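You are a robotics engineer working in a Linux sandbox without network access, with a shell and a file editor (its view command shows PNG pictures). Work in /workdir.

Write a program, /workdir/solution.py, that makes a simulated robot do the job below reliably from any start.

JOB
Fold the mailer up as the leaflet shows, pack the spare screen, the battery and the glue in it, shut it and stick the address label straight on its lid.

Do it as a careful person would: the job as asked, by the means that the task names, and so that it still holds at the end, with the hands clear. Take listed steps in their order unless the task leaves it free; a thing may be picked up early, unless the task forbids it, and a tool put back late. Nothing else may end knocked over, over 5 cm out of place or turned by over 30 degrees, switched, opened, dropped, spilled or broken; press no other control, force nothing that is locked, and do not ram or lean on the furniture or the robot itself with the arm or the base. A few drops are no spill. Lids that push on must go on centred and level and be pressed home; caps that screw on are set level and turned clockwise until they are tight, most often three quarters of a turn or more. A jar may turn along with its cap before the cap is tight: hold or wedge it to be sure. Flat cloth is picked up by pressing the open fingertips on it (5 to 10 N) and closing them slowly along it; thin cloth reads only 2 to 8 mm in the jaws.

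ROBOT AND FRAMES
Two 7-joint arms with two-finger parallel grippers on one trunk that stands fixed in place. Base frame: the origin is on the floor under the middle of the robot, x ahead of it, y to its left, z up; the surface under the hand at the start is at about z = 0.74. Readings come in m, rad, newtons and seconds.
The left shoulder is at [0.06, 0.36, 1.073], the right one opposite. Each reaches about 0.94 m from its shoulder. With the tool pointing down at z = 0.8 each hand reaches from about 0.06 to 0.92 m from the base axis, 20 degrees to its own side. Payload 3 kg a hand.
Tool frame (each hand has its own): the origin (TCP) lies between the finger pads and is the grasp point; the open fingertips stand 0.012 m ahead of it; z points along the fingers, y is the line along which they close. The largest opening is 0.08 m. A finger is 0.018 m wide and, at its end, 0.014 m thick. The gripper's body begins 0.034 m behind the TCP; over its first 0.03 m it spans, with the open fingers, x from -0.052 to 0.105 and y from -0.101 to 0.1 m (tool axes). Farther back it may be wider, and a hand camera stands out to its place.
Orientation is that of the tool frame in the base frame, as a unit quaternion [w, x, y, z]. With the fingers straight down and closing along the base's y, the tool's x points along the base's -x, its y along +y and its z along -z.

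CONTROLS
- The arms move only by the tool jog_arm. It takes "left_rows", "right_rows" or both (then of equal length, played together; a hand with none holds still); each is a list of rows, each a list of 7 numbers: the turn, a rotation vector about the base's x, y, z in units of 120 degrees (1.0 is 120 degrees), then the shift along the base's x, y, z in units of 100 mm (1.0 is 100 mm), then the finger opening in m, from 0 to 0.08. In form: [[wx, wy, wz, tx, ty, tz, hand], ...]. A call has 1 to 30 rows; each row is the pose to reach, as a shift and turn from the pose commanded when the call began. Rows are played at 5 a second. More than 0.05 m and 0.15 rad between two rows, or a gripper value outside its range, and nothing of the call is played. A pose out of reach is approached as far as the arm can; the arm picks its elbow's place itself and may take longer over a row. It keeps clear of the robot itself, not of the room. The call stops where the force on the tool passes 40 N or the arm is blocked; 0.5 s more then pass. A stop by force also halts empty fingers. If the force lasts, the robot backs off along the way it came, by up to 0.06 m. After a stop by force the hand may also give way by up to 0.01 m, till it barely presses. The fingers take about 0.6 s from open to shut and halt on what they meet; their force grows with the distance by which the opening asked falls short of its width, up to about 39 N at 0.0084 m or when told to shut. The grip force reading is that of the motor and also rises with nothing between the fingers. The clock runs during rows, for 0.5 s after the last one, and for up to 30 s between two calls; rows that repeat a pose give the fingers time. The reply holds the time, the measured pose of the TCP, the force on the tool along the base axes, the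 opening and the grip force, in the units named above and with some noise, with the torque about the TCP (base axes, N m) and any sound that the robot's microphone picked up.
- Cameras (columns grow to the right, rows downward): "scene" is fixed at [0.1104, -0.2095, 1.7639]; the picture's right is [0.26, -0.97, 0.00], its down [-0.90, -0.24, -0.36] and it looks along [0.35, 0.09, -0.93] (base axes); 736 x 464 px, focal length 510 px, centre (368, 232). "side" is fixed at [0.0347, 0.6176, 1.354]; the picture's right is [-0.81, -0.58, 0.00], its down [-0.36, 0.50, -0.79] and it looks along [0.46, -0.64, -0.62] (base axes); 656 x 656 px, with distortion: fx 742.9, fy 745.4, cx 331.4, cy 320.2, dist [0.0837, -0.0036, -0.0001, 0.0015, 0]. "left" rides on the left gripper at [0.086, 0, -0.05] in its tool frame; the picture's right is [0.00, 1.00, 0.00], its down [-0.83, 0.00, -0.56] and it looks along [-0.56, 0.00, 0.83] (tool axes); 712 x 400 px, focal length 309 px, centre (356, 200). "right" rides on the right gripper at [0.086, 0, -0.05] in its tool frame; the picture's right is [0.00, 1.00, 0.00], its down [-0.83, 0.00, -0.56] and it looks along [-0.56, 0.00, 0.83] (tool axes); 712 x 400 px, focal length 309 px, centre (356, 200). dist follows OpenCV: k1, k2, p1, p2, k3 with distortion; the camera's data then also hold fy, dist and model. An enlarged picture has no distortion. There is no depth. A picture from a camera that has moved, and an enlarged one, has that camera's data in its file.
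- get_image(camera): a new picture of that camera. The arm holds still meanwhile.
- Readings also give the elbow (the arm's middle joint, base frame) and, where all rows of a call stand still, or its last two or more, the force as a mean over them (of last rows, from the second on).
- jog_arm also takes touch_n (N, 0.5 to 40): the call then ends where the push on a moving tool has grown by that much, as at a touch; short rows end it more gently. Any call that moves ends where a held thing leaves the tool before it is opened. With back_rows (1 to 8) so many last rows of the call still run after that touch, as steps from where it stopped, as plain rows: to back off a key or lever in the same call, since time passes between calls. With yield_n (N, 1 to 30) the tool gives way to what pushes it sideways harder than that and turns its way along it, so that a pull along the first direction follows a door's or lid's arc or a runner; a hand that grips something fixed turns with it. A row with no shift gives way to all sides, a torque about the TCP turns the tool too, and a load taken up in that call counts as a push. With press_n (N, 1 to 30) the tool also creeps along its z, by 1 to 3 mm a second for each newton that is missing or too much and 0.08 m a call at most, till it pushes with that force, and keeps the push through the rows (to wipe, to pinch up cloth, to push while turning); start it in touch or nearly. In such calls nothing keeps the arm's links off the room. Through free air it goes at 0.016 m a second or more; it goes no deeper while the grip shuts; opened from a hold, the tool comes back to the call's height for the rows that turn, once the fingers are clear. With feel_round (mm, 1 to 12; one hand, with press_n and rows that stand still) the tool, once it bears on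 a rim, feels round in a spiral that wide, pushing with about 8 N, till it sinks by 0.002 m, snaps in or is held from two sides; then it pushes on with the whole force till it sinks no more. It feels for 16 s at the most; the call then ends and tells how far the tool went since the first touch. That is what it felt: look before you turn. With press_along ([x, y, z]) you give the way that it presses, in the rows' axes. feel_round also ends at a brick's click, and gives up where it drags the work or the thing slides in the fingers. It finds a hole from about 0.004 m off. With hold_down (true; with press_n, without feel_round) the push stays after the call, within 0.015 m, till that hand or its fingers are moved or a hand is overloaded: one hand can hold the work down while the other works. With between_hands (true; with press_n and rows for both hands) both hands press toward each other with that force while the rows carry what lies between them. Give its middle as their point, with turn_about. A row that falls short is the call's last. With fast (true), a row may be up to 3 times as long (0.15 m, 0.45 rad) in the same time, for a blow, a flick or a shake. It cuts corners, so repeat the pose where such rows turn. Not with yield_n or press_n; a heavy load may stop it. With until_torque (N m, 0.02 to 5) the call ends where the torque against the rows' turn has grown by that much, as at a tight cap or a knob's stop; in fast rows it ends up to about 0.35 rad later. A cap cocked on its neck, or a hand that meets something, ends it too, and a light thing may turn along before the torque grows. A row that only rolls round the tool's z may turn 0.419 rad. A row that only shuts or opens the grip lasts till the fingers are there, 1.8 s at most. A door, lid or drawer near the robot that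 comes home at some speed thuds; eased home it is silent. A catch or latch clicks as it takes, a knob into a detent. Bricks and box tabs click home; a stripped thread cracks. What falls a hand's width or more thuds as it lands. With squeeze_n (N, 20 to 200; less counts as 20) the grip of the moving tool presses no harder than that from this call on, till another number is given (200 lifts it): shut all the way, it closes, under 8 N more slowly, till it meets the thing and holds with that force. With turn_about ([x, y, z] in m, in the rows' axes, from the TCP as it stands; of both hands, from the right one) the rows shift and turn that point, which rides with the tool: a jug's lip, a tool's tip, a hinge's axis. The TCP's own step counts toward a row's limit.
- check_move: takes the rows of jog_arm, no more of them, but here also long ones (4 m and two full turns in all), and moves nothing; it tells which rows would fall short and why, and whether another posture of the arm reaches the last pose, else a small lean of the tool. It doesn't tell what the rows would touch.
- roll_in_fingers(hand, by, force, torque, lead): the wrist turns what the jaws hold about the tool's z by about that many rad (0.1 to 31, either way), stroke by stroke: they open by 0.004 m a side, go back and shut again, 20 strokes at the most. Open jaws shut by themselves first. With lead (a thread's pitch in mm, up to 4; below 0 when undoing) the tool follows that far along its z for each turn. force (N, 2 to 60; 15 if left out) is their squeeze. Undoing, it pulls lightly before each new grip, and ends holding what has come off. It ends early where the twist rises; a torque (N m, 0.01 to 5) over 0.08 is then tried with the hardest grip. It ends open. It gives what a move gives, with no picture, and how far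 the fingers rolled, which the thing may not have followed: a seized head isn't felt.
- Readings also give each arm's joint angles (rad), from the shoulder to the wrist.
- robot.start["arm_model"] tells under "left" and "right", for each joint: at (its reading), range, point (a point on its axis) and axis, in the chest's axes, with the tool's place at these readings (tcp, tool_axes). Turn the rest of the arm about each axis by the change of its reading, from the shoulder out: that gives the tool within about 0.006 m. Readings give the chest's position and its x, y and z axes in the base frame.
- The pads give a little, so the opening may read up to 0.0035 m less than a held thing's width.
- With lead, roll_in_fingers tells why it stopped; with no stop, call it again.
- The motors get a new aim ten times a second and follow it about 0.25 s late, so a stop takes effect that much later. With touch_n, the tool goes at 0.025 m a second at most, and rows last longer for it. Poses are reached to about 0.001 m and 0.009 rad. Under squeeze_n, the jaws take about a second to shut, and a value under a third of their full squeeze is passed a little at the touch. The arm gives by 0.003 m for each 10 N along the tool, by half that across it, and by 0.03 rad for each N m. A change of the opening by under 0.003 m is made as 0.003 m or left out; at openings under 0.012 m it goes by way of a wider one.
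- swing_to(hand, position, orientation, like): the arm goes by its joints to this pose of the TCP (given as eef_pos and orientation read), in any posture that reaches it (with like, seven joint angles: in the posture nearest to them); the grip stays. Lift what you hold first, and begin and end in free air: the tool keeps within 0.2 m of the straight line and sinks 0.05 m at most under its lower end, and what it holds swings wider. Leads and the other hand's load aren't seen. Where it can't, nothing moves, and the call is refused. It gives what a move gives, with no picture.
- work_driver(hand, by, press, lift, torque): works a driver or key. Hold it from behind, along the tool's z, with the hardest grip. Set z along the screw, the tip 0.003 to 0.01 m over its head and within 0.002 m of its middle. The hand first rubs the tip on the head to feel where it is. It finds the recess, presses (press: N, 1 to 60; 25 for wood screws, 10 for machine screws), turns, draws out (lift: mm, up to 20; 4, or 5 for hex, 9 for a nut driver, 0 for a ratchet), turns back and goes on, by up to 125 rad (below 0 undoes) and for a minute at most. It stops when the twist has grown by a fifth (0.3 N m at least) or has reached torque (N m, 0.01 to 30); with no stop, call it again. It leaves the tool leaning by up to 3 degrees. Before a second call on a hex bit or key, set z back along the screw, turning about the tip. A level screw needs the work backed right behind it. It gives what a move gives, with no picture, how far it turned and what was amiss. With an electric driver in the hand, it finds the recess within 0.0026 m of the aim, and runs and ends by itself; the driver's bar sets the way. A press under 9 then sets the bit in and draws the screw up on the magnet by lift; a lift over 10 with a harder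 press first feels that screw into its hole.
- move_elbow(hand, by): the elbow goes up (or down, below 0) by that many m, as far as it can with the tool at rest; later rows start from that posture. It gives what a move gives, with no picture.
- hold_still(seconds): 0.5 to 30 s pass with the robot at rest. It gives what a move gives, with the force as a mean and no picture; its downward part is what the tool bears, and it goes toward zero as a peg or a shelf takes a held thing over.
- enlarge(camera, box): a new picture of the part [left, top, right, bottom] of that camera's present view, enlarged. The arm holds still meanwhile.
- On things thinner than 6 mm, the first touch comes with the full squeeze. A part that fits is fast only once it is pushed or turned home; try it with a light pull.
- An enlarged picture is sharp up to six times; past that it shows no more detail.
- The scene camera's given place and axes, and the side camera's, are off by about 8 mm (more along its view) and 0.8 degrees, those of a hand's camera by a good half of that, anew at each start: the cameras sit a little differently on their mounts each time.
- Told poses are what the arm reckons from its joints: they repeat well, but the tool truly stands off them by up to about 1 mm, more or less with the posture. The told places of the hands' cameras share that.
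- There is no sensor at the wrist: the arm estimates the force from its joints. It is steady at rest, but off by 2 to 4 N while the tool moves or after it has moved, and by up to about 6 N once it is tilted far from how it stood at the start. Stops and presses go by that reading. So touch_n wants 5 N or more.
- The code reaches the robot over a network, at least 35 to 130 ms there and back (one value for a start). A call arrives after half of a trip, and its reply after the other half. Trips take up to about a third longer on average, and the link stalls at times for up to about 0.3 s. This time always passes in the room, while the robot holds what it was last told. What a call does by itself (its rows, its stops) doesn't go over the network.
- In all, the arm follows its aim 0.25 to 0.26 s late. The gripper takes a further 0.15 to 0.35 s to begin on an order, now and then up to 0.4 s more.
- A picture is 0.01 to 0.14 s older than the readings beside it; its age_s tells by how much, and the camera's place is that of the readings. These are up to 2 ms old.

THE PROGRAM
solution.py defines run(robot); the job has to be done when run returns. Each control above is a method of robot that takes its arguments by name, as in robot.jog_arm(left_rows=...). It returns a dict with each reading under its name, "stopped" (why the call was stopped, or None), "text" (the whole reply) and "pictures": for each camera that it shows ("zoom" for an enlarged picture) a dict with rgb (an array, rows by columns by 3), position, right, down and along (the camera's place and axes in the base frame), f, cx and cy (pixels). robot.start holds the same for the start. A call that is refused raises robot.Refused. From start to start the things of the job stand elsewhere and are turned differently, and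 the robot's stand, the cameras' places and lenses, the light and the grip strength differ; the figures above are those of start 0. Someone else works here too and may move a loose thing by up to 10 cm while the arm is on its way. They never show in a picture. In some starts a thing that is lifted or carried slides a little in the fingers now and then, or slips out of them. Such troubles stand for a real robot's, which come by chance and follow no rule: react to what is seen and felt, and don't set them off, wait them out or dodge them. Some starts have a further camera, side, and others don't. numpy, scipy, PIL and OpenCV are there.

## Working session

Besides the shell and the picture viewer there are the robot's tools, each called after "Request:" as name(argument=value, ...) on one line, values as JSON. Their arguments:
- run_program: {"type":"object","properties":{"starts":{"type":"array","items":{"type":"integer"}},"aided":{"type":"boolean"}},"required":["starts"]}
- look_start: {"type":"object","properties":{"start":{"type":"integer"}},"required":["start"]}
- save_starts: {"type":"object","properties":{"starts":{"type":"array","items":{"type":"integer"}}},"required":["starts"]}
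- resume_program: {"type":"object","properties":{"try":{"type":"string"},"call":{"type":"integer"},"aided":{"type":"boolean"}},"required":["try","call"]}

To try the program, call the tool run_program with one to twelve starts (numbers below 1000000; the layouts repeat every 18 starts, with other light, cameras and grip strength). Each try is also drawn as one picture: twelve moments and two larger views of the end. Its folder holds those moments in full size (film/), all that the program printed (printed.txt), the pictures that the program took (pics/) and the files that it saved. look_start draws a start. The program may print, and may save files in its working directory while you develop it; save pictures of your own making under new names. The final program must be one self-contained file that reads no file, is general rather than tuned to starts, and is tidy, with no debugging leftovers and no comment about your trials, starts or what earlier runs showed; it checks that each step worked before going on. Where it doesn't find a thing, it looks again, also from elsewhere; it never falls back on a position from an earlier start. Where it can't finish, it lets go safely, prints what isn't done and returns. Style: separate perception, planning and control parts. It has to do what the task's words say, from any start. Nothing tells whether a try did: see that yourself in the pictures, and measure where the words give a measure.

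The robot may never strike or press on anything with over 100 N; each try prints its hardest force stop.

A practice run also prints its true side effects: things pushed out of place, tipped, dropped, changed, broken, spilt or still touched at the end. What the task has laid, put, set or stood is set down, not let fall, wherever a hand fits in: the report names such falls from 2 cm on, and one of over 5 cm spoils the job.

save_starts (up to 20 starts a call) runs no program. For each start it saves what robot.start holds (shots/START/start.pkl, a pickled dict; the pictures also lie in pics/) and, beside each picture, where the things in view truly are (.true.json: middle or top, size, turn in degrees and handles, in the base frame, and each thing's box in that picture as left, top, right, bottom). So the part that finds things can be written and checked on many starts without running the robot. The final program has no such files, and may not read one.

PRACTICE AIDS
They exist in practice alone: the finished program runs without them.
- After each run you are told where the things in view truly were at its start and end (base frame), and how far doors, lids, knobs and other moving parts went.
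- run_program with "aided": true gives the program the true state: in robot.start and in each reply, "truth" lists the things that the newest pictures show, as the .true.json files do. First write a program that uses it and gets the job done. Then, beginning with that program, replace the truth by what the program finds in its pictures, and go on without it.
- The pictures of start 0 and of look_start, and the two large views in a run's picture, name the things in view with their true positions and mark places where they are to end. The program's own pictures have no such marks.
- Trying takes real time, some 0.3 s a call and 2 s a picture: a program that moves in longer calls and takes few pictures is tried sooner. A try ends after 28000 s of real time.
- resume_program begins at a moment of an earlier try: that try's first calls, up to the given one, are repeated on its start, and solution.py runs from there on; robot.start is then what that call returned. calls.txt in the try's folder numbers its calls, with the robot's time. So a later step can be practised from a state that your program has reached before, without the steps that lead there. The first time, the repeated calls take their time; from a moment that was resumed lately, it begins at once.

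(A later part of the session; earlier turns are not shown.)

```bash
cd /workdir && cat src/e_rig.py
```

```text
# ======================================================================================================
# Control: the arms
# ======================================================================================================

class Rig:
    """Moves the hands through poses and takes pictures."""
    TIP_AHEAD = 12.0
    MAX_ROWS = 30
    GIVE = vec(0.15, 0.15, 0.3)     # mm for each newton, along the tool's axes

    def __init__(self, robot):
        self.robot = robot
        self.reply = robot.hold_still(seconds=0.5)
        self.aim = {hand: self.measured(hand) for hand in HANDS}

    def measured(self, hand):
        w, x, y, z = self.reply[hand + '_orientation']
        axes = Rotation.from_quat([x, y, z, w]).as_matrix()
        tcp = (np.array(self.reply[hand + '_eef_pos']) - TABLE_TOP) * 1000
        return Pose(tcp + self.TIP_AHEAD * axes[:, 2], axes, np.clip(self.reply[hand + '_opening'] * 1000, 0, 80))

    def force(self, hand):
        return np.array(self.reply[hand + '_contact_force'])

    def joints(self, hand):
        return list(self.reply[hand + '_joint angles'])

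    def tcp(self, pose):
        return pose.tip - self.TIP_AHEAD * pose.axes[:, 2]

    def rows(self, hand, path):
        start = self.aim[hand]
        return [[*map(float, turn_between(start.axes, pose.axes) / 120),
                 *map(float, (self.tcp(pose) - self.tcp(start)) / 100), float(pose.opening) / 1000] for pose in path]

    def sampled(self, hand, poses, step):
        """The way through the poses, cut into pieces that are short enough for one row each."""
        path, last = [], self.aim[hand]
        for pose in poses:
            spin = turn_between(last.axes, pose.axes)
            count = max(1, int(np.ceil(max(norm(pose.tip - last.tip) / step, norm(spin) / 7) - 1e-9)))
            span = min(335, norm(wrist(hand, last)), norm(wrist(hand, pose)))
            path += [kept_from_shoulder(hand, Pose(last.tip + (pose.tip - last.tip) * part, turn(spin, part) @ last.axes, pose.opening), span)
                     for part in np.linspace(0, 1, count + 1)[1:]]
            last = pose
        return path

    def move(self, step=32, carrying=False, **named):
        """Takes a list of poses for either hand or both, and options of jog_arm. Tells whether a click was heard."""
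        paths = {hand: self.sampled(hand, named.pop(hand), step) for hand in HANDS if hand in named}
        count = max(map(len, paths.values()))
        paths = {hand: path + path[-1:] * (count - len(path)) for hand, path in paths.items()}
        clicked, interruptions = False, 0
        while any(paths.values()):
            rows = {hand + '_rows': self.rows(hand, path[:self.MAX_ROWS]) for hand, path in paths.items()}
            self.reply = self.call(self.robot.jog_arm, **rows, **named)
            clicked |= 'click' in self.reply['text']
            short = max(norm(self.measured(hand).tip - path[:self.MAX_ROWS][-1].tip) for hand, path in paths.items())
            stopped = self.reply['stopped'] or ('out of reach' in self.reply['text'] and short > 8 and 'out of reach')
            if stopped:
                paths = self.after_stop(paths)
                interruptions += 1
                if carrying or 'left the tool' not in stopped or interruptions > 4:
                    raise Trouble('a move was cut short: ' + re.split('[;]| [(]the ', stopped)[0])
                continue
            for hand, path in paths.items():
                self.aim[hand] = path[:self.MAX_ROWS][-1]
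                paths[hand] = path[self.MAX_ROWS:]
        return clicked

    def call(self, control, **arguments):
        try:
            return control(**arguments)
        except self.robot.Refused as refusal:
            raise Trouble(f'a call was refused: {refusal}') from refusal

    def after_stop(self, paths):
        """Reckons the aims from where the hands stand and how they are loaded. Returns what is left of the paths."""
        for hand in paths:
            here = self.measured(hand)
            self.aim[hand] = here.moved(-here.axes @ (self.GIVE * (self.force(hand) @ here.axes)))
        done = min(range(min(self.MAX_ROWS, *map(len, paths.values()))),
                   key=lambda i: sum(norm(path[i].tip - self.aim[hand].tip) for hand, path in paths.items()))
        return {hand: path[done:] for hand, path in paths.items()}

    def go(self, hand, *poses, **options):
        return self.move(**{hand: list(poses)}, **options)

    def feel(self, hand, *poses, **options):
        """Moves gently, till the hand touches something. Returns how far short of the last pose it has stopped."""
        with contextlib.suppress(Trouble):
            self.go(hand, *poses, touch_n=8, step=5, **options)
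        return norm(self.aim[hand].tip - poses[-1].tip)

    def swing(self, hand, pose, like):
        """Goes to a pose by the joints, in the posture nearest to `like`."""
        x, y, z, w = map(float, Rotation.from_matrix(pose.axes).as_quat())
        self.reply = self.call(self.robot.swing_to, hand=hand, position=list(map(float, self.tcp(pose) / 1000 + TABLE_TOP)),
                               orientation=[w, x, y, z], like=list(like))
        self.aim[hand] = self.measured(hand) if self.reply['stopped'] else pose.opened(self.aim[hand].opening)

    def set_jaws(self, hand, opening, **options):
        self.go(hand, self.aim[hand].opened(opening), **options)

    def wait(self, seconds):
        self.reply = self.robot.hold_still(seconds=seconds)

    def picture(self, camera):
        return self.robot.get_image(camera=camera)['pictures'][camera]
```

```bash
cd /workdir && sed -n 1,330p src/f_job.py
```

```text
# ======================================================================================================
# Control: the job
# ======================================================================================================

CREASE_TIME = 15
HOVER = 150
TRIES = 4

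# place is where the mailer has to be for the step; done judges by the last look.
Step = namedtuple('Step', 'name place done action')


class Job:
    def __init__(self, robot):
        self.rig = Rig(robot)
        self.cameras = {hand: Camera() for hand in HANDS}
        self.mailer = self.label = self.table = self.crosswise = self.square = None
        self.items, self.views, self.unsure = {}, [], []

    # ---- Looking

    def view(self, hand):
        return View(self.rig.picture(hand), self.cameras[hand], self.rig.measured(hand))

    def travel(self, **poses):
        """Brings the hands straight up, then to the poses."""
        rig = self.rig
        rig.move(**{hand: [rig.aim[hand].moved(EZ * max(0, min(pose.tip[2], 260) - rig.aim[hand].tip[2])), pose]
                    for hand, pose in poses.items()})

    def go_home(self, *hands):
        """The arms' postures drift as they work, so every step begins from the same one."""
        rig = self.rig
        with contextlib.suppress(Trouble):
            self.travel(**{hand: rig.aim[hand].moved(EZ * max(0, 280 - rig.aim[hand].tip[2])).opened(80) for hand in hands})
        for hand in hands:
            try:
                rig.swing(hand, home_pose(hand), HOME_POSTURE)
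            except Trouble:
                with contextlib.suppress(Trouble):
                    rig.go(hand, home_pose(hand))
                rig.swing(hand, home_pose(hand), HOME_POSTURE)

    def look_from(self, poses):
        self.travel(**poses)
        return [self.view(hand) for hand in poses]

    def look(self):
        """Finds the mailer again, with the angles of the creases that have been worked since the last look."""
        self.go_home(*HANDS)
        for shift in ((0, 0, 0), (-50, 0, 60), (50, 0, 60)):
            self.views = []
            for ahead in (-110, 110):
                poses = {hand: look_pose(hand, self.mailer, ahead * SIGN[hand]).moved(vec(*shift)) for hand in HANDS}
                self.views += self.look_from(poses)
            mailer = track(self.mailer, self.views, self.unsure)
            if mailer is not None:
                self.mailer, self.unsure = mailer, []
                self.travel(**{hand: home_pose(hand) for hand in HANDS})
                return
        raise Trouble('the mailer is not to be seen')

    def expect(self, name, angle, low, high):
        """Notes how a crease should stand after the step at hand, and the span in which it is to be looked for."""
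        self.expect_one_of([{name: angle}] + [{name: other} for other in range(low, high + 1, 5)])

    def expect_one_of(self, options):
        self.mailer = self.mailer.but(options[0])
        self.unsure.append(options)

    def survey(self):
        """Finds everything, and learns from the blank how the cameras sit on the hands."""
        views = []
        for shift in (0, 80, -60):
            views += self.look_from({hand: survey_pose(hand, shift) for hand in HANDS})
            blank = find_blank(views)
            if blank is None:
                continue
            views += self.look_from({hand: look_pose(hand, blank) for hand in HANDS})
            self.mailer, share = refine(blank, views, dict(x=20, y=20, yaw=5), cameras=list(self.cameras.values()))
            self.items = {name: find_item(name, views) for name in ITEM_SIZES}
            self.label = find_label(views)
            if share > 0.6 and None not in (self.label, *self.items.values()):
                self.table = Table(views, [self.mailer, *self.items.values()], Thing(FEEDER, self.label))
                self.crosswise, self.square = work_places(self.table)
                return
        raise Trouble('not all of the things are to be seen')

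    # ---- Making room

    def make_room(self):
        """Sets aside the items that lie where the blank or the hands will go."""
        busy = [self.crosswise, self.square]
        for start, place in ((self.mailer, self.crosswise), (self.mailer.but(self.crosswise), self.square)):
            shape = start if place is self.crosswise else Thing(area((-230, 230, -70, 110)), start)
            busy += map(shape.at, plan_route(shape, place, self.table))
        chart = self.table.distance_from(busy)
        for _ in range(8):
            in_the_way = [name for name, item in self.items.items() if self.table.read(chart, item.outline()) < 12]
            if not in_the_way:
                return
            self.attempt(self.set_aside, max(in_the_way, key=lambda name: self.items[name]['y']), busy)
        raise Trouble('the items could not be moved out of the way')

    def set_aside(self, name, busy):
        others = [item for other, item in self.items.items() if other != name]
        place = plan_parking(self.items[name], others, busy, self.table)
        with self.holding(name, 0) as grasp:
            self.set_down(name, place, plan_grasp(place, 0, self.table, [grasp.pitch]))
        self.locate(name)

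    # ---- Handling the items

    def locate(self, name):
        """Finds an item again, near where it was or else anywhere. Returns how far it has moved."""
        item = self.items[name]
        seen = find_item(name, [self.view('left')], item.frame.origin)
        for shift in (0, 80, -60):
            if seen is None:
                seen = find_item(name, self.look_from({hand: survey_pose(hand, shift) for hand in HANDS}))
        if seen is None:
            raise Trouble(f'the {name} is not to be seen')
        self.items[name] = seen.but({'yaw': item['yaw'] + wrap(seen['yaw'] - item['yaw'], 180)})
        return offset_from(self.items[name], item)

    def holds(self, name):
        return -6 < self.rig.measured('left').opening - ITEM_SIZES[name][1] < 3

    def take(self, name, offset):
        """Comes down on an item in stages, looking at each, for someone may move it meanwhile."""
        rig, opening = self.rig, min(80, ITEM_SIZES[name][1] + 24)
        for _ in range(6):
            grasp = plan_grasp(self.items[name], offset, self.table)
            self.go_home('left')
            self.travel(left=grasp.pose(self.items[name], HOVER, 80))
            if self.locate(name) > 30:
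                continue
            rig.go('left', grasp.pose(self.items[name], 70, 80))
            if self.locate(name) > 15:
                continue
            rig.go('left', grasp.pose(self.items[name], 22, opening))
            if rig.feel('left', grasp.pose(self.items[name], 0, opening)) < 3:
                rig.set_jaws('left', 0, squeeze_n=20)
                if self.holds(name):
                    return grasp
                rig.set_jaws('left', opening)
        raise Trouble(f'the {name} could not be picked up')

    @contextlib.contextmanager
    def holding(self, name, offset):
        """Picks an item up. If something goes wrong while it is still in the hand, it is put back."""
        grasp = self.take(name, offset)
        place = self.items[name]
        try:
            self.carry(name, grasp.pose(place, 28, 0))
            yield grasp
        except Trouble:
            if self.holds(name) and self.rig.aim['left'].opening < ITEM_SIZES[name][1]:
                height = max(115, self.rig.aim['left'].tip[2])
                self.carry(name, *[pose.moved(EZ * (height - pose.tip[2])).opened(0)
                                   for pose in (self.rig.aim['left'], grasp.pose(place, 0, 0))])
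                self.set_down(name, place, grasp)
            raise

    def carry(self, name, *poses):
        try:
            self.rig.go('left', *poses, carrying=True)
            if not self.holds(name):
                raise Trouble(f'the {name} has slipped')
        finally:
            self.items[name] = self.items[name].but(dict(zip('xy', self.rig.aim['left'].tip)))

    def set_down(self, name, place, grasp):
        self.carry(name, grasp.pose(place, 28, 0))
        self.rig.feel('left', grasp.pose(place, 0.5, 0), carrying=True)
        self.items[name] = place
        self.let_go(ITEM_SIZES[name][1] + 12)
        self.rig.go('left', grasp.pose(place, HOVER, 80))

    def let_go(self, opening):
        self.rig.set_jaws('left', opening)
        self.rig.wait(0.5)
        self.rig.go('left', self.rig.aim['left'].moved(30 * EZ))

    # ---- Moving the mailer

    def bring_to(self, place):
        """Leaves the mailer where it is if that is near enough; else brings it well within that."""
        for tolerance in [25] + [12] * 6 + [25] * 5:
            if offset_from(self.mailer, place) < tolerance:
                return
            self.attempt(self.carry_by_tuck if self.mailer['back'] > 50 else self.carry_by_corners, place)
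            self.look()
        raise Trouble('the mailer could not be brought to its place')

    def carry_by_corners(self, place):
        grip, route = (plan_corner_grip(plan_route(self.mailer, place, self.table), self.table)
                       or plan_shove(self.mailer, place, self.table))

        ground = dict.fromkeys(grip, 0)

        def move(frames, *levels, **options):
            self.rig.move(**{hand: [corner_pose(frame, *grip[hand], ground[hand] + z, gap) for frame in frames
                                    for z, gap in levels] for hand in grip}, **options)

        move(route[:1], (120, 8), (12, 8))
        move(route[:1], (-2.5, 7), step=4)
        ground = {hand: min(1.5, self.rig.measured(hand).tip[2]) for hand in grip}
        move(route[:1], (1.6, 7), (1.6, 7), (1.6, 7))
        move(route[:1], (1.6, 0.7), step=4)
        for stretch in np.array_split(route, len(route) // 10 + 1):
            move(stretch, (1.6, 0.7), step=16, touch_n=14)
            self.mailer = self.mailer.at(stretch[-1])
        move(route[-1:], (2, 4), (20, 6), (100, 6))

    def carry_by_tuck(self, place):
        route = plan_route(self.mailer, place, self.table)
        rig, plans = self.rig, [Side(self.mailer.at(frame), 'right') for frame in route]
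        rig.go('right', plans[0].tuck_grip(60, 80), plans[0].tuck_grip(60))
        rig.go('right', plans[0].tuck_grip(0), squeeze_n=200)
        rig.go('right', *[plan.tuck_grip(0) for plan in plans], step=16)
        self.mailer = self.mailer.at(route[-1])
        rig.go('right', plans[-1].tuck_grip(60))
        rig.go('right', plans[-1].tuck_grip(60, 80))

    # ---- Front and back walls

    def crease_front(self):
        """Lifts the front wall off the table by friction, pushing on its edge against the other hand."""
        rig, plan = self.rig, EndWalls(self.mailer)
        rig.move(left=[plan.back_stop(270, 130), plan.back_stop(270, 6)],
                 right=[plan.front(-125, 130, 20), plan.front(-121, 8)])
        rig.go('left', plan.back_stop(270, -4), step=3)
        rig.go('right', plan.front(-117.5, 0.7), plan.front(-101, 0.7), step=3)
        self.expect('front', 15, 0, 60)
        rig.go('right', *[plan.front_lift(*at) for at in ((4, 12), (8, 12), (13, 12), (18, 11), (24, 10), (30, 10),
                                                          (37, 10), (44, 10), (50, 10))])
        rig.go('right', *[plan.front_lift(*at) for at in ((45, 2), (33, -3), (20, -6))], plan.front(-125, 20, 10), step=20)
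        rig.move(left=[plan.back_stop(275, 40)], right=[plan.front(-128, 60, 10)])

    def crease_tuck(self):
        rig, plan = self.rig, EndWalls(self.mailer)
        rig.move(left=[plan.back(285, 130, 15), plan.back(275, 8)],
                 right=[plan.front_stop(-125, 130), plan.front_stop(-116, 6)])
        rig.go('right', plan.front_stop(-111, 4))
        rig.go('left', plan.back(270, 0.5), plan.back(264, 0), plan.back(253, -3), step=3)
        self.expect('tuck', 15, 0, 60)
        self.expect('front', self.mailer['front'], 0, 60)
        rig.go('left', *[plan.tuck_lift(*at) for at in ((4, 14), (8, 14), (13, 14), (18, 13), (24, 12), (30, 11),
                                                        (37, 10), (44, 9))])
        rig.go('left', *[plan.tuck_lift(*at) for at in ((42, 2), (33, -3), (20, -6))], plan.back(280, 20, 10), step=20)
        rig.move(left=[plan.back(280, 60, 10)], right=[plan.front_stop(-125, 40)])

    def press_wall_down(self, hand, wall, pose_at):
        """Card springs back by two fifths, so a wall that is to stand upright is pressed nearly flat."""
        self.expect(wall, 90, 0, 90)
        self.expect_one_of([{f'{side} {wall} ear': -angle for side in HANDS} for angle in (20, 40, 0)])
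        for angle, seconds in ((148, 3), (155, CREASE_TIME)):
            self.rig.go(hand, pose_at(angle), step=2)
            self.rig.wait(seconds)

    def fold_back(self):
        """Swings the back wall over with the lid as the lever, then slides down the lid to press on the wall."""
        rig, plan = self.rig, EndWalls(self.mailer)
        start = self.mailer['back'] - 2
        outside = plan.frame.shift(plan.back_fold(start), 0, 15, 0)
        rig.move(left=[outside.moved(100 * EZ), outside], right=[plan.hold(150), plan.hold(8)])
        rig.go('right', plan.hold(-5), step=3)
        self.expect('lid', 3, -10, 20)
        rig.go('left', *map(plan.back_fold, np.linspace(start, 118, 22)))
        rig.go('left', *[plan.back_press(128, radius) for radius in (150, 100, 55)], step=15)
        self.press_wall_down('left', 'back', plan.back_press)
        rig.go('left', *[plan.back_press(*at) for at in ((145,), (120,), (118, 100), (116, 150))],
               *map(plan.back_fold, (110, 95, 80)), step=20)
        rig.move(left=[plan.frame.shift(plan.back_fold(80), 0, 60, 40)], right=[plan.hold(60)])

    def fold_front(self):
        rig, plan = self.rig, EndWalls(self.mailer)
        start = min(self.mailer['front'], 85) - 3
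        outside = plan.frame.shift(plan.front_fold(start), 0, -12, 0)
        rig.move(left=[plan.hold(260), plan.hold(8)], right=[outside.moved(100 * EZ), outside])
        rig.go('left', plan.hold(-5), step=3)
        rig.go('right', *map(plan.front_fold, np.linspace(start, 135, 22)))
        self.press_wall_down('right', 'front', plan.front_fold)
        rig.go('right', *map(plan.front_fold, range(155, 70, -10)))
        rig.move(left=[plan.hold(60)], right=[rig.aim['right'].moved(60 * EZ)])

    # ---- Ears

    def hold_down(self, hand):
        plan = Side(self.mailer, hand)
        self.rig.go(hand, plan.hold_flat(110), plan.hold_flat(8))
        self.rig.go(hand, plan.hold_flat(-4), step=3)

    def fold_front_ear(self, hand):
        rig, plan = self.rig, Side(self.mailer, hand)
        self.hold_down(OTHER[hand])
        start = min(self.mailer[hand + ' front ear'], 20) - 20
        rig.go(hand, plan.shift(plan.front_ear(start), 0, -20, 90), plan.front_ear(start))
        self.expect(hand + ' front ear', 87, -40, 95)
        self.expect('front', 80, 70, 90)
        rig.go(hand, *map(plan.front_ear, np.linspace(start, 152, 20)), step=12)
        rig.wait(CREASE_TIME)
        rig.go(hand, *map(plan.front_ear, range(135, 59, -15)), plan.shift(plan.front_ear(60), 40, 0, 40), step=20)

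    def fold_back_ear(self, hand):
        """The wing leaves little room, so the ear is first bent half way and then swept in from the front."""
        rig, plan = self.rig, Side(self.mailer, hand)
        self.hold_down(OTHER[hand])
        start = min(self.mailer[hand + ' back ear'], 10) - 10
        behind = plan.back_ear(start)
        rig.go(hand, plan.shift(behind, 70, 0, 130), plan.shift(behind, 55, 0, 45), plan.shift(behind, 30, 3, 3), behind)
        self.expect(hand + ' back ear', 86, -40, 95)
        self.expect(hand + ' front ear', -29, -40, 95)
        self.expect('back', 80, 70, 90)
        rig.go(hand, *map(plan.back_ear, np.linspace(start, 64, 12)), step=12)
        rig.wait(12)
        sweep = [plan.back_ear_sweep(*point) for point in plan.BACK_EAR_SWEEP]
        rig.go(hand, *map(plan.back_ear, (50, 35, 20)), plan.shift(plan.back_ear(20), 40, 0, 20), step=20)
        rig.go(hand, plan.back_ear_sweep(175, 45, 45), sweep[0])
        rig.go(hand, *sweep[1:], step=12)
        rig.wait(CREASE_TIME)
        rig.go(hand, *sweep[-2:1:-1], plan.back_ear_sweep(150, 20, 60), plan.back_ear_sweep(190, 10, 120), step=20)

    def straighten_front(self):
        """A crease has some play, and folding the ears leaves the wall at the low end of it."""
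        rig, plan = self.rig, EndWalls(self.mailer)
        outside = plan.front_fold(self.mailer['front'] - 15)
```

```bash
cd /workdir && sed -n 331,900p src/f_job.py
```

```text
        self.hold_down('left')
        rig.go('right', outside.moved(100 * EZ), outside)
        self.expect('front', 89, 70, 95)
        rig.go('right', plan.front_fold(85), plan.front_fold(95), plan.front_fold(95), plan.front_fold(85), outside, step=4)

    def straighten_back(self):
        rig, plan = self.rig, EndWalls(self.mailer)
        outside = plan.back_fold(self.mailer['back'] - 20)
        self.hold_down('right')
        rig.go('left', outside.moved(60 * EZ), outside)
        self.expect('back', 89, 70, 95)
        self.expect('lid', 3, -10, 20)
        rig.go('left', *map(plan.back_fold, (75, 85, 95, 95, 85, 75)), outside, step=12)

    # ---- Side walls

    def both(self, poses, **options):
        """Moves both hands alike, each on its own side."""
        self.rig.move(**{hand: poses(Side(self.mailer, hand)) for hand in HANDS}, **options)

    def crease_linings(self):
        """Lifts both linings off the table by friction, between the two hands."""
        self.both(lambda plan: [plan.at_end(235, 120), plan.at_end(233, 8)])
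        self.both(lambda plan: [plan.at_end(228, 0.6), plan.at_end(224, 0.3), plan.at_end(217.5, -1)], step=3)
        for hand in HANDS:
            self.expect(hand + ' lining', 20, 0, 50)
        self.both(lambda plan: [plan.lining_lift(angle, 6) for angle in (3, 7, 11, 16, 21, 26, 31, 36, 41, 46, 51)])
        self.both(lambda plan: [plan.lining_lift(45, 0), plan.lining_lift(35, -3), plan.lining_lift(20, -7),
                                plan.at_end(245, 30, 10, 22)], step=20)

    def raise_sides(self, hands):
        """Gets under the linings, curls them over and stands the walls up."""
        plans = {hand: Side(self.mailer, hand) for hand in hands}
        approach, lift = {}, {}
        for hand, plan in plans.items():
            flat = self.mailer[hand + ' wall'] < 25
            way = plan.SCOOP_FROM_TABLE if flat else ((190, 75, 42, 0),)
            above = [(245, 130, 19, 0, -3), (245, 50, 19, 0, -3)] if flat else [(205, 130, 25, 0)]
            approach[hand] = [plan.scoop(*at) for at in (*above, way[0])]
            lift[hand] = [plan.scoop(*at) for at in way + plan.SCOOP_OVER] + [plan.claw(*at) for at in plan.WALL_UP]
        self.rig.move(**approach)
        for hand in hands:
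            self.expect_one_of([side_angles(hand, *angles) for angles in SIDE_STATES])
        self.rig.move(**lift, step=12)

    def press_lining_home(self, hand):
        """Pinches the doubled wall and presses on its rim with the palm, till the tab clicks into the floor."""
        rig, plan = self.rig, Side(self.mailer, hand)
        clicked = rig.go(hand, plan.pinch(40, 24), plan.pinch(31, 6), plan.pinch(22, 6), step=8)
        for _ in range(5):
            rig.go(hand, plan.pinch(22, 9))
            clicked |= rig.go(hand, plan.pinch(17, 9), plan.pinch(14, 9), step=3)
            if clicked:
                break
            rig.go(hand, plan.pinch(22, 9))
            rig.go(hand, plan.pinch(22, 4))
        rig.go(hand, plan.pinch(28, 9), plan.claw(100, 30, 0, 30, 8), plan.claw(100, 60, 0, 50, 8))

    def locked(self, hand):
        return min(self.mailer[f'{hand} {panel}'] for panel in ('wall', 'rim', 'lining')) > 78

    def lock_sides(self):
        """One hand after the other rolls its lining down, while the other hand backs the mailer up."""
        rig = self.rig
        plans = {hand: Side(self.mailer, hand) for hand in HANDS}
        loose = [hand for hand in ('right', 'left') if not self.locked(hand)]
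        for hand in set(HANDS) - set(loose):
            rig.go(hand, *[plans[hand].claw(*at) for at in plans[hand].BACKING_OFF[::-1] + plans[hand].BACKING])
        self.raise_sides(loose)
        for hand in loose:
            plan, other = plans[hand], plans[OTHER[hand]]
            rig.go(OTHER[hand], *[other.claw(*at) for at in other.BACKING], step=12)
            rig.go(hand, *[plan.claw(*at) for at in (plan.WALL_UP[-1], *plan.LINING_DOWN)], step=8)
            self.press_lining_home(hand)
            rig.go(hand, plan.claw(100, 60, 30, 50, 4))
        self.both(lambda plan: [plan.claw(*at) for at in plan.BACKING_OFF])

    # ---- Lid

    def hold_wall(self, hand):
        """Straddles a side wall and rests the palm on its rim."""
        plan = Side(self.mailer, hand)
        self.rig.go(hand, plan.shift(plan.pinch(200, 24), 60, -20, 0), plan.pinch(110, 24), plan.pinch(30, 24))
        self.rig.go(hand, plan.pinch(18, 18), plan.pinch(18, 9), step=4)

    def release_wall(self, hand):
        plan = Side(self.mailer, hand)
        self.rig.go(hand, plan.pinch(18, 24), plan.pinch(30, 24), plan.pinch(120, 24))

    def fold_tuck(self):
        """Bends the lid back out of the way, and the tuck flap forward against it."""
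        rig, plan = self.rig, Side(self.mailer, 'left')
        lid, tuck = self.mailer['lid'], self.mailer['tuck']

        def grip(angle, opening, lift=0):
            return plan.tuck_grip(opening, lift, 38, back=90, lid=angle, tuck=max(tuck, -angle))

        self.hold_wall('right')
        rig.go('left', grip(lid, 60, 70), grip(lid, 60))
        rig.go('left', grip(lid, 0), squeeze_n=200)
        self.expect_one_of([{'lid': -angle, 'tuck': max(angle - 3, tuck)} for angle in (64, *range(0, 81, 5))])
        rig.go('left', *[grip(angle, 0) for angle in np.linspace(lid, -105, 25)])
        rig.wait(CREASE_TIME)
        rig.go('left', *[grip(angle, 0) for angle in range(-100, -64, 5)])
        rig.go('left', grip(-65, 60))
        rig.go('left', grip(-65, 60, 70))
        self.release_wall('right')

    def fold_wing(self, hand):
        rig, plan = self.rig, Side(self.mailer, hand)
        self.hold_wall(OTHER[hand])
        under = plan.wing_push(-15)
        rig.go(hand, plan.shift(under, 50, -10, 100), plan.shift(under, 40, 0, 0), under)
        self.expect(hand + ' wing', 92, 0, 110)
        rig.go(hand, *map(plan.wing_push, range(0, 161, 8)))
        rig.wait(CREASE_TIME)
        rig.go(hand, *map(plan.wing_push, range(150, 59, -10)), plan.shift(plan.wing_push(60), 60, 0, 60))
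        self.release_wall(OTHER[hand])

    def shut_lid(self):
        rig, frame, right = self.rig, self.mailer.frame, Side(self.mailer, 'right')
        start = min(self.mailer['lid'], 50)
        behind = lid_swing(frame, start, self.mailer['tuck'], 20)
        rig.go('right', right.rim_hold(-70), right.rim_hold(-10))
        rig.go('right', right.rim_hold(6), step=3)
        rig.go('left', frame.shift(behind, -150, 0, 80), frame.shift(behind, 0, 0, 50), behind)
        self.expect_one_of([{'lid': 91, 'tuck': 88}] + [{'lid': angle, 'tuck': 70} for angle in range(-60, 90, 10)])
        lids, tucks = (-63, -45, -20, 0, 25, 45, 53, 60), (61, 80, 90, 95, 105, 115, 118, 115)
        rig.go('left', *[lid_swing(frame, lid, np.interp(lid, lids, tucks)) for lid in np.linspace(start, 60, 36)[1:]], step=12)
        rig.go('left', *[over_box(frame, -5, y, z, 50) for y, z in ((-15, 85), (-18, 76), (-20, 70), (-20, 67))], step=6)
        rig.go('left', over_box(frame, -5, -16, 72, 50), over_box(frame, -5, -14, 72, 10), step=2)
        rig.go('left', over_box(frame, -5, -26, 70, 0), over_box(frame, -5, -26, 64, 0), step=2)
        rig.wait(CREASE_TIME)
        rig.move(left=[over_box(frame, -5, -26, 120, 0)], right=[right.rim_hold(-70)])

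    # ---- Packing

    def pack(self, name):
        frame, offset = self.mailer.frame, STOWAGE[name].offset
        with self.holding(name, offset):
            self.carry(name, over_box(frame, -260, 0, 50, 0), over_box(frame, -230, 0, 115, 0),
                       over_box(frame, -offset, 0, 115, 0), stow_pose(frame, name, 0, 45))
            if self.rig.feel('left', stow_pose(frame, name, 0), carrying=True) > 16:
                raise Trouble(f'the {name} does not go into the mailer')
            self.let_go(ITEM_SIZES[name][1] + 3)
        self.rig.go('left', over_box(frame, -offset, 0, 135, 80), over_box(frame, -220, 0, 135, 80))

    def packed(self, name):
        inside = Thing(block(*ITEM_SIZES[name]), dict(z=STOWAGE[name].floor)).at(self.mailer.frame)
        return filling(inside, self.views, ITEM_COLOURS[name]) > 0.2

    # ---- Label

    def locate_label(self):
        for shift in (0, 80, -60):
            views = self.look_from({hand: survey_pose(hand, shift) for hand in HANDS})
            label = find_label(views)
            if label is not None:
                over = WORLD.pose(label.frame.origin + 90 * OUTWARD['right'] + 230 * EZ, EZ, OUTWARD['right'], 80)
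                self.label = find_label(views + self.look_from({'right': over})) or label
                return
        raise Trouble('the label is not to be seen on its feeder')

    def peel_label(self):
        """Bends the free end up, pinches it and peels the label off its feeder. Returns the hand's swivel."""
        self.locate_label()
        self.go_home(*HANDS)
        rig, feeder = self.rig, self.label.frame
        swivel = plan_swivel(feeder)
        pinch = [label_grip(feeder, swivel, *at) for at in LABEL_PINCH]
        before = pinch[0].moved(-35 * pinch[0].axes[:, 2])
        rig.go('right', kept_from_shoulder('right', before.moved(80 * EZ), 335), before, pinch[0])
        for pose in pinch[1:]:
            rig.go('right', pose, pose, squeeze_n=200)
        rig.go('right', *[label_grip(feeder, swivel, *at) for at in LABEL_PEEL], step=5)
        return swivel

    def lay_label(self, swivel):
        """Lays the label's far end on the lid, and again if it lies askew. Returns the frame that was right for that."""
        rig, frame = self.rig, self.mailer.frame
        rig.go('left', Side(self.mailer, 'left').label_watch())
        for last in (False, False, True):
            way = [label_grip(frame, swivel, *at) for at in LABEL_LAYING]
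            rig.go('right', kept_from_shoulder('right', way[0], 320))
            rig.go('right', *way[1:], step=4)
            end = find_laid_label(LABEL_END, self.mailer.frame, LID_TOP + 1, [self.view('left')])
            if end is None:
                raise Trouble('the label is not in the hand')
            if last or offset_from(end, self.mailer) < 4:
                return frame
            rig.go('right', *way[-2:0:-1], step=6)
            frame = corrected(frame, self.mailer.frame, end.frame)

    def stick_label(self):
        """The left hand presses the label's far end on while the right one lets go, and then presses all of it on."""
        rig, left = self.rig, Side(self.mailer, 'left')
        swivel = self.peel_label()
        frame = self.lay_label(swivel)
        rig.go('left', left.shift(left.label_pin(130), 60, 50, 0), left.shift(left.label_pin(90), 0, 15, 0), left.label_pin(76))
        rig.go('left', left.label_pin(62), step=3)
        rig.go('right', *[label_grip(frame, swivel, -22.5, 93, 8)] * 3)
        rig.go('right', label_grip(frame, swivel, -50, 93, 8), step=3)
        rig.go('right', frame.shift(label_grip(frame, swivel, -50, 110, 8), 130, 0, 0))
        rig.go('left', left.label_pin(76), left.shift(left.label_pin(110), 0, 10, 0))
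        self.go_home('right')
        for y in (28, 0, -28):
            rig.go('left', left.label_press(0, y, 100))
            rig.go('left', *[left.label_press(x, y, z) for x in (15, -15) for z in (78, 68, 65, 62.5, 62.5, 62.5, 68, 78)])

    def labelled(self):
        return find_laid_label(LABEL, self.mailer.frame, LID_TOP, self.views) is not None

    # ---- The whole

    def withdraw(self):
        """Lets go, and draws the hands back along their fingers and up."""
        for hand in HANDS:
            with contextlib.suppress(Trouble):
                here = self.rig.aim[hand]
                here = here.opened(min(80, here.opening + 16))
                back = here.moved(-45 * here.axes[:, 2])
                self.rig.go(hand, here, here, back, back.moved(max(0, 160 - back.tip[2]) * EZ), step=15)

    def attempt(self, action, *details):
        try:
            action(*details)
        except Trouble as trouble:
            print('Drawing back, as', trouble)
            self.withdraw()

    def folded(self, least, *names):
        return lambda: all(self.mailer[name] > least for name in names)

    def steps(self):
        """The job, in the order of the leaflet."""
        crosswise, square = self.crosswise, self.square
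        steps = [Step('crease the front wall', crosswise, self.folded(9, 'front'), self.crease_front),
                 Step('crease the tuck flap', crosswise, self.folded(9, 'tuck'), self.crease_tuck),
                 Step('stand the back wall up', crosswise, self.folded(75, 'back'), self.fold_back),
                 Step('stand the front wall up', crosswise, self.folded(75, 'front'), self.fold_front)]
        for hand, (wall, fold) in itertools.product(HANDS, (('back', self.fold_back_ear), ('front', self.fold_front_ear))):
            ear = f'{hand} {wall} ear'
            steps.append(Step(f'turn the {ear} in', square, self.folded(60, ear), partial(fold, hand)))
        steps += [Step('crease the inner walls', square, self.folded(10, 'left lining', 'right lining'), self.crease_linings),
                  Step('set the front wall upright', square, self.folded(87, 'front'), self.straighten_front),
                  Step('set the back wall upright', square, self.folded(87, 'back'), self.straighten_back),
                  Step('lock the side walls', square, lambda: all(map(self.locked, HANDS)), self.lock_sides),
                  Step('fold the tuck flap', square, self.folded(45, 'tuck'), self.fold_tuck)]
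        steps += [Step(f'fold the {hand} wing', square, self.folded(75, hand + ' wing'), partial(self.fold_wing, hand))
                  for hand in HANDS]
        steps += [Step(f'pack the {name}', square, partial(self.packed, name), partial(self.pack, name)) for name in STOWAGE]
        return steps + [Step('shut the lid', square, self.folded(82, 'lid'), self.shut_lid),
                        Step('stick the label on', None, self.labelled, self.stick_label)]

    def achieve(self, step):
        """Repeats a step till a look shows that it has worked."""
        for _ in range(TRIES):
            if step.done():
                return
            if step.place is not None:
                self.bring_to(step.place)
            self.attempt(step.action)
            self.look()
        if not step.done():
            raise Trouble(f'{TRIES} tries to {step.name} have failed')

    def run(self):
        """Returns the names of the steps that are not done."""
        pending = None
        try:
            self.survey()
            pending = self.steps()
            self.make_room()
            self.look()
            while pending:
                self.achieve(pending[0])
                pending.pop(0)
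        except Trouble as trouble:
            print('Giving up, as', trouble)
            self.withdraw()
        return ['the whole job'] if pending is None else [step.name for step in pending]


def run(robot):
    undone = Job(robot).run()
    print('Not done: ' + ', '.join(undone) if undone else 'The mailer is folded, packed, shut and labelled.')
```

```bash
cd /workdir && cat exp/dbg.py && cat res.sh mk.sh last.sh brief.sh exp/sub.py && ls runs | tail -12 && ls exp
```

```text
# ---------------- development only
import builtins, pickle, time, sys
np.set_printoptions(precision=0, suppress=True, linewidth=200)
_log=open('log.txt','w',buffering=1)
def log(*a): builtins.print(*a,file=_log)
_NAMES={'front wall':'front','back wall':'back','lid':'lid','tuck flap':'tuck'}
for _s in HANDS:
    for _a,_b in (('front ear','front ear'),('back ear','back ear'),('outer wall','wall'),('wall top','rim'),('inner wall','lining'),('lid wing','wing')): _NAMES[f'{_s} {_a}']=f'{_s} {_b}'
def short(n): return {'front':'F','back':'B','lid':'LID','tuck':'T'}.get(n) or n[0].upper()+{'front ear':'fe','back ear':'be','wall':'ow','rim':'top','lining':'iw','wing':'wing'}[n.split(' ',1)[1]]
def arm_balls(model,q,side):
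    R=np.eye(3); t=np.zeros(3); P=[]; Ax=[]
    for p,a,d in zip(np.array(model['point']),np.array(model['axis']),np.array(q)-model['at']):
        P.append(R@p+t); Ax.append(R@a); Rj=turn(a,np.degrees(d)); t=t+R@(p-Rj@p); R=R@Rj
    tcp=R@np.array(model['tcp'])+t; up=unit(P[6]-tcp); w=P[5]; f=Ax[4]*np.sign(Ax[4]@(P[3]-w)); s=-Ax[5]*side
    caps={'elbow':(P[3]-Ax[3]*0.06,P[3]+Ax[3]*0.06,0.06),'fore':(w+f*0.36,w+f*0.2,0.06),'blade':(w+f*0.2+s*0.06,w+s*0.085,0.042),'l6':(w+s*0.05,w-s*0.0,0.055),'l7':(tcp+up*0.11,tcp+up*0.25,0.047)}
    out={k:(np.linspace(a,b,9),r) for k,(a,b,r) in caps.items()}
    y=R@np.array(model['tool_axes'])[1]; out['hand']=(np.linspace(tcp+up*0.07-y*0.075,tcp+up*0.07+y*0.075,9),0.03)
    return out
class Spy:
    """counts calls, keeps the newest truth, notes forces, joint limits and the gap between the arms"""
    def __init__(s,robot,n=0):
        s.robot=robot; s.start=robot.start; s.Refused=robot.Refused; s.n=n; s.T={}; s.fresh={}; s.fmax=0; s.gap=(999,''); s.lim=(9,''); s.last=robot.start
        s.arms=robot.start.get('arm_model') or pickle.load(open('/workdir/shots/0/start.pkl','rb'))['arm_model']
    def __getattr__(s,name):
        def call(**k):
            r=getattr(s.robot,name)(**k); s.n+=1
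            for t in r.get('truth',[]): s.T[t['name']]=t; s.fresh[t['name']]=s.n
            if r.get('stopped'): log(f'  #{s.n} STOP',r['stopped'][:130])
            if name!='check_move' and 'out of reach' in r['text']: log(f'  #{s.n}',[l[:200] for l in r['text'].split('\n') if 'reach' in l])
            for l in r['text'].split('\n'):
                if 'heard' in l: log(f'  #{s.n}',l[:80])
            if 'left_eef_pos' in r:
                s.last=r; s.fmax=max(s.fmax,*[norm(r[h+'_contact_force']) for h in HANDS])
                a,b=(arm_balls(s.arms[h],r[h+'_joint angles'],g) for h,g in (('left',1),('right',-1)))
                s.gap=min(s.gap,*[(round(1000*(np.linalg.norm(A[:,None]-B,axis=2).min()-ra-rb)),f'{i}/{j}#{s.n}') for i,(A,ra) in a.items() for j,(B,rb) in b.items()])
                for h in HANDS:
                    q=np.array(r[h+'_joint angles']); lo,hi=np.array(s.arms[h]['range']).T; m=np.minimum(q-lo,hi-q); s.lim=min(s.lim,(round(float(m.min()),2),f'{h[0]}q{m.argmin()+1}#{s.n}'))
            if TRACE and name in('jog_arm','hold_still'): log(f'    #{s.n}',*[f'{h[0]}F{np.array(r[h+"_contact_force"])}o{r[h+"_opening"]*1000:.0f}' for h in HANDS],s.angles(s.n))
            return r
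        return call
    def true(s,since): return {_NAMES[n[7:]]:t['now'] for n,t in s.T.items() if 'now' in t and s.fresh[n]>=since}
    def angles(s,since): return ' '.join(f'{short(k)}={v:.0f}' for k,v in s.true(since).items() if abs(v)>1.5)
TRACE=False
_look=Job.look; _track=track; _shares=[]
def track(*a,**k):
    r=_track(*a,**k); _shares.append(0 if r is None else filling(r,a[1],'card')); return r
def look(self,*a,**k):
    choices=list(self.unsure); unsure={n for o in choices for d in o for n in d}; before=self.mailer; _look(self,*a,**k); spy=self.rig.robot; m=self.mailer; T=spy.true(spy.n-8); t=spy.T.get('mailer')
    s=f"#{spy.n} look {m['x']:.0f},{m['y']:.0f},{wrap(m['yaw']):.0f} s{_shares[-1]:.2f}"
    if t and spy.fresh['mailer']>=spy.n-8: s+=f" err {m['x']-t['centre'][0]*1000:.0f},{m['y']-t['centre'][1]*1000:.0f},{wrap(m['yaw']-t['yaw']):.0f}"+(f" tilt{t['tilt']}" if t['tilt'] else '')
    s+=' '+' '.join(f'{short(k)}={m[k]:.0f}'+(f'({T[k]:.0f})' if k in T else '') for k in PANELS if k in m and (k in unsure or (k in T and abs(T[k]-m[k])>5)))
    s+=f' |F{spy.fmax:.0f}'+(f' gap{spy.gap}' if spy.gap[0]<30 else '')+(f' lim{spy.lim}' if spy.lim[0]<0.15 else ''); spy.fmax=0; spy.gap=(999,''); spy.lim=(9,'')
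    if m['tuck']>45 and m['lid']<0 and m['left wing']>60: s+=' in '+','.join('%.2f'%filling(Thing(block(*ITEM_SIZES[n]),dict(z=STOWAGE[n].floor)).at(m.frame),self.views,ITEM_COLOURS[n]) for n in STOWAGE)
    log(s); self.saved[spy.n]=pickle.dumps({k:v for k,v in self.__dict__.items() if k in('mailer','label','crosswise','square','items','cameras')})
    open(f'state{spy.n}.pkl','wb').write(self.saved[spy.n]); pickle.dump((before,choices,T,t),open(f'truth{spy.n}.pkl','wb'))
Job.look=look; Job.saved={}
def _announce(name):
    f=getattr(Job,name)
    def g(self,*a,**k):
        log(f'#{self.rig.robot.n} {name}',*[x for x in a if isinstance(x,(str,int))]); return f(self,*a,**k)
    setattr(Job,name,g)
for _n in list(Job.__dict__):
    if _n.split('_')[0] in('crease','straighten','raise','carry','fold','lock','set','bend','pack','shut','stick','press','peel','withdraw') and _n!='carry': _announce(_n)
_survey=Job.survey
def survey(self):
    _survey(self); T=self.rig.robot.T
    e=lambda b,n,p: vec(b['x']-T[n]['centre'][0]*1000,b['y']-T[n]['centre'][1]*1000,wrap(b['yaw']-T[n]['yaw'],p)) if n in T else ''
    log('survey',e(self.mailer,'mailer',360),*[e(i,n,180) for n,i in self.items.items()],e(self.label,'address label',360),'places',*[(p['x'],p['y'],round(self.table.room(p.outline()))) for p in (self.crosswise,self.square)])
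    pickle.dump({k:v for k,v in self.__dict__.items() if k in('mailer','label','crosswise','square','items','cameras')},open(f'state{self.rig.robot.n}.pkl','wb'))
    t=self.table; np.savez_compressed('table.npz',free=t.free.astype('f2'),inward=t.inward.astype('f2'))
Job.survey=survey
_locate=Job.locate
def locate(self,name):
    d=_locate(self,name); spy=self.rig.robot; t=spy.T.get(name); i=self.items[name]
    e=vec(i['x']-t['centre'][0]*1000,i['y']-t['centre'][1]*1000,wrap(i['yaw']-t['yaw'],180)) if t else vec(0,0,0)
    if d>12 or abs(e).max()>3.5: log(f'located #{spy.n} {name} moved {d:.0f} err',e)
    return d
Job.locate=locate
import types
_m=sys.modules.setdefault('jobmod',types.ModuleType('jobmod'))
for _c in (Thing,Part,Camera): _c.__module__='jobmod'; setattr(_m,_c.__name__,_c)
_run=run
def run(robot): guarded(lambda: _run(Spy(robot)))
RESUME=None
def resumed(robot,folder,n):
    import glob
    folder=glob.glob(f'/workdir/runs/{folder}')[0]
    job=Job(Spy(robot,n)); job.__dict__.update(pickle.load(open(f'{folder}/state{n}.pkl','rb')))
    t=job.table=Table.__new__(Table); t.top=TopView([]); d=np.load(f'{folder}/table.npz'); t.free,t.inward=d['free'].astype(float),d['inward'].astype(float)
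    np.savez_compressed('table.npz',**d)
    return job
def tell(job,tag=''):
    rig=job.rig; spy=rig.robot; f=job.mailer.frame; t=spy.T['mailer']
    log(f'#{spy.n}',tag,*[f'{h[0]}e{f.local(rig.measured(h).tip)-f.local(rig.aim[h].tip)}F{f.axes.T@rig.force(h)}o{rig.measured(h).opening:.1f}g{rig.reply[h+"_gripper_force"]:.0f}' for h in HANDS if norm(rig.force(h))>5.5],
        f"box{f.local(np.array(t['centre'])*1000-(0,0,740))}y{wrap(t['yaw']-f.yaw):.0f}t{t['tilt']}",spy.angles(spy.n),f'gap{spy.gap}' if spy.gap[0]<40 else ''); spy.gap=(999,'')
def go_on(job,first):
    S=job.steps(); job.look()
    for s in S[[i for i,s in enumerate(S) if first in s.name][0]:]: job.achieve(s)
    log('ALL DONE')
_fl=find_laid_label
def find_laid_label(parts,frame,*a):
    r=_fl(parts,frame,*a)
    if r: log('laid',np.round(frame.local(r.frame.origin)[:2]),round(r['yaw']-frame.yaw,1))
    return r
def guarded(f):
    try: f()
    except Trouble as e: log('TROUBLE',e)
def traced(job):
    move=job.rig.move
    def m(*a,**k):
        try: return move(*a,**k)
        finally: tell(job,' '.join(f'{h[0]}{job.mailer.frame.side(h).local(k[h][-1].tip)}' for h in HANDS if h in k))
    job.rig.move=m
def q(rig,tag=''): log(tag,*[f"{h[0]}{np.round(np.array(rig.joints(h))*100)}" for h in HANDS])
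def probe(job,hand='left'):
    rig=job.rig; f=job.mailer.frame.side(hand); p=rig.aim[hand]
    Rig.move(rig,**{hand:[p.moved(EZ*max(0,120-p.tip[2])),f.pose((30,-90,110),vec(0.2,-0.3,1),-EY,30)]}); tell(job,'probe')
def qtraced(job,*hands):
    move=job.rig.move
    def m(*a,**k):
        try: return move(*a,**k)
        finally: log(f'#{job.rig.robot.n}',*[f"{h[0]}{job.mailer.frame.side(h).local(k[h][-1].tip)}q{np.round(np.array(job.rig.joints(h))*100)}".replace('.','') for h in hands if h in k])
    job.rig.move=m
#!/bin/bash
# res.sh folder n 'python statements'
cd /workdir; cat > exp/r1.py <<EOT
def main(robot):
    job=resumed(robot,'$1',$2); rig=job.rig
    ${3:-go_on(job,"crease the front")}
def run(robot): guarded(lambda: main(robot))
EOT
./mk.sh exp/dbg.py exp/r1.py
#!/bin/bash
cd /workdir; cat src/*.py "$@" > solution.py; python3 -m py_compile solution.py
#!/bin/bash
N=$(ls -d /workdir/runs/* | tail -1 | sed 's/_start.*//')
for R in ${N}_start*; do echo $R; cat $R/log.txt 2>/dev/null | sed "s/\. / /g; s/\.\]/]/g; s/  */ /g"; tail -${1:-8} $R/printed.txt; tail -1 $R/calls.txt | cut -c1-80; done
#!/bin/bash
# compact logs of the newest batch
N=$(ls -d /workdir/runs/* | tail -1 | sed 's/_start.*//')
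for R in /workdir/runs/${1:-$(basename $N)}_start*; do echo "== $(basename $R)"; python3 /workdir/exp/brief.py $R; done
def sub(f,a,b):
    s=open(f).read(); assert s.count(a)==1,(f,a[:60],s.count(a)); open(f,'w').write(s.replace(a,b))
def between(f,a,b,new):
    s=open(f).read(); assert s.count(a)==1,(f,a,s.count(a)); i=s.index(a); j=s.index(b,i) if b else len(s); open(f,'w').write(s[:i]+new+s[j:])
J='/workdir/src/f_job.py'; P='/workdir/src/c_perception.py'; L='/workdir/src/d1_layout.py'; Q='/workdir/src/d2_poses.py'; R='/workdir/src/e_rig.py'; M='/workdir/src/b_model.py'; G='/workdir/src/a_geometry.py'; D='/workdir/exp/dbg.py'
124_start13
125_start13
126_start9
127_start13
128_start14
129_start1
130_start1
131_start13
131_start8
131_start9
132_start13
133_start9
bench.py
brief.py
dbg.py
dbg0.py
off.py
plans.py
r1.py
slide.py
sub.py
survey.py
t0.py
t1.py
t2.py
```

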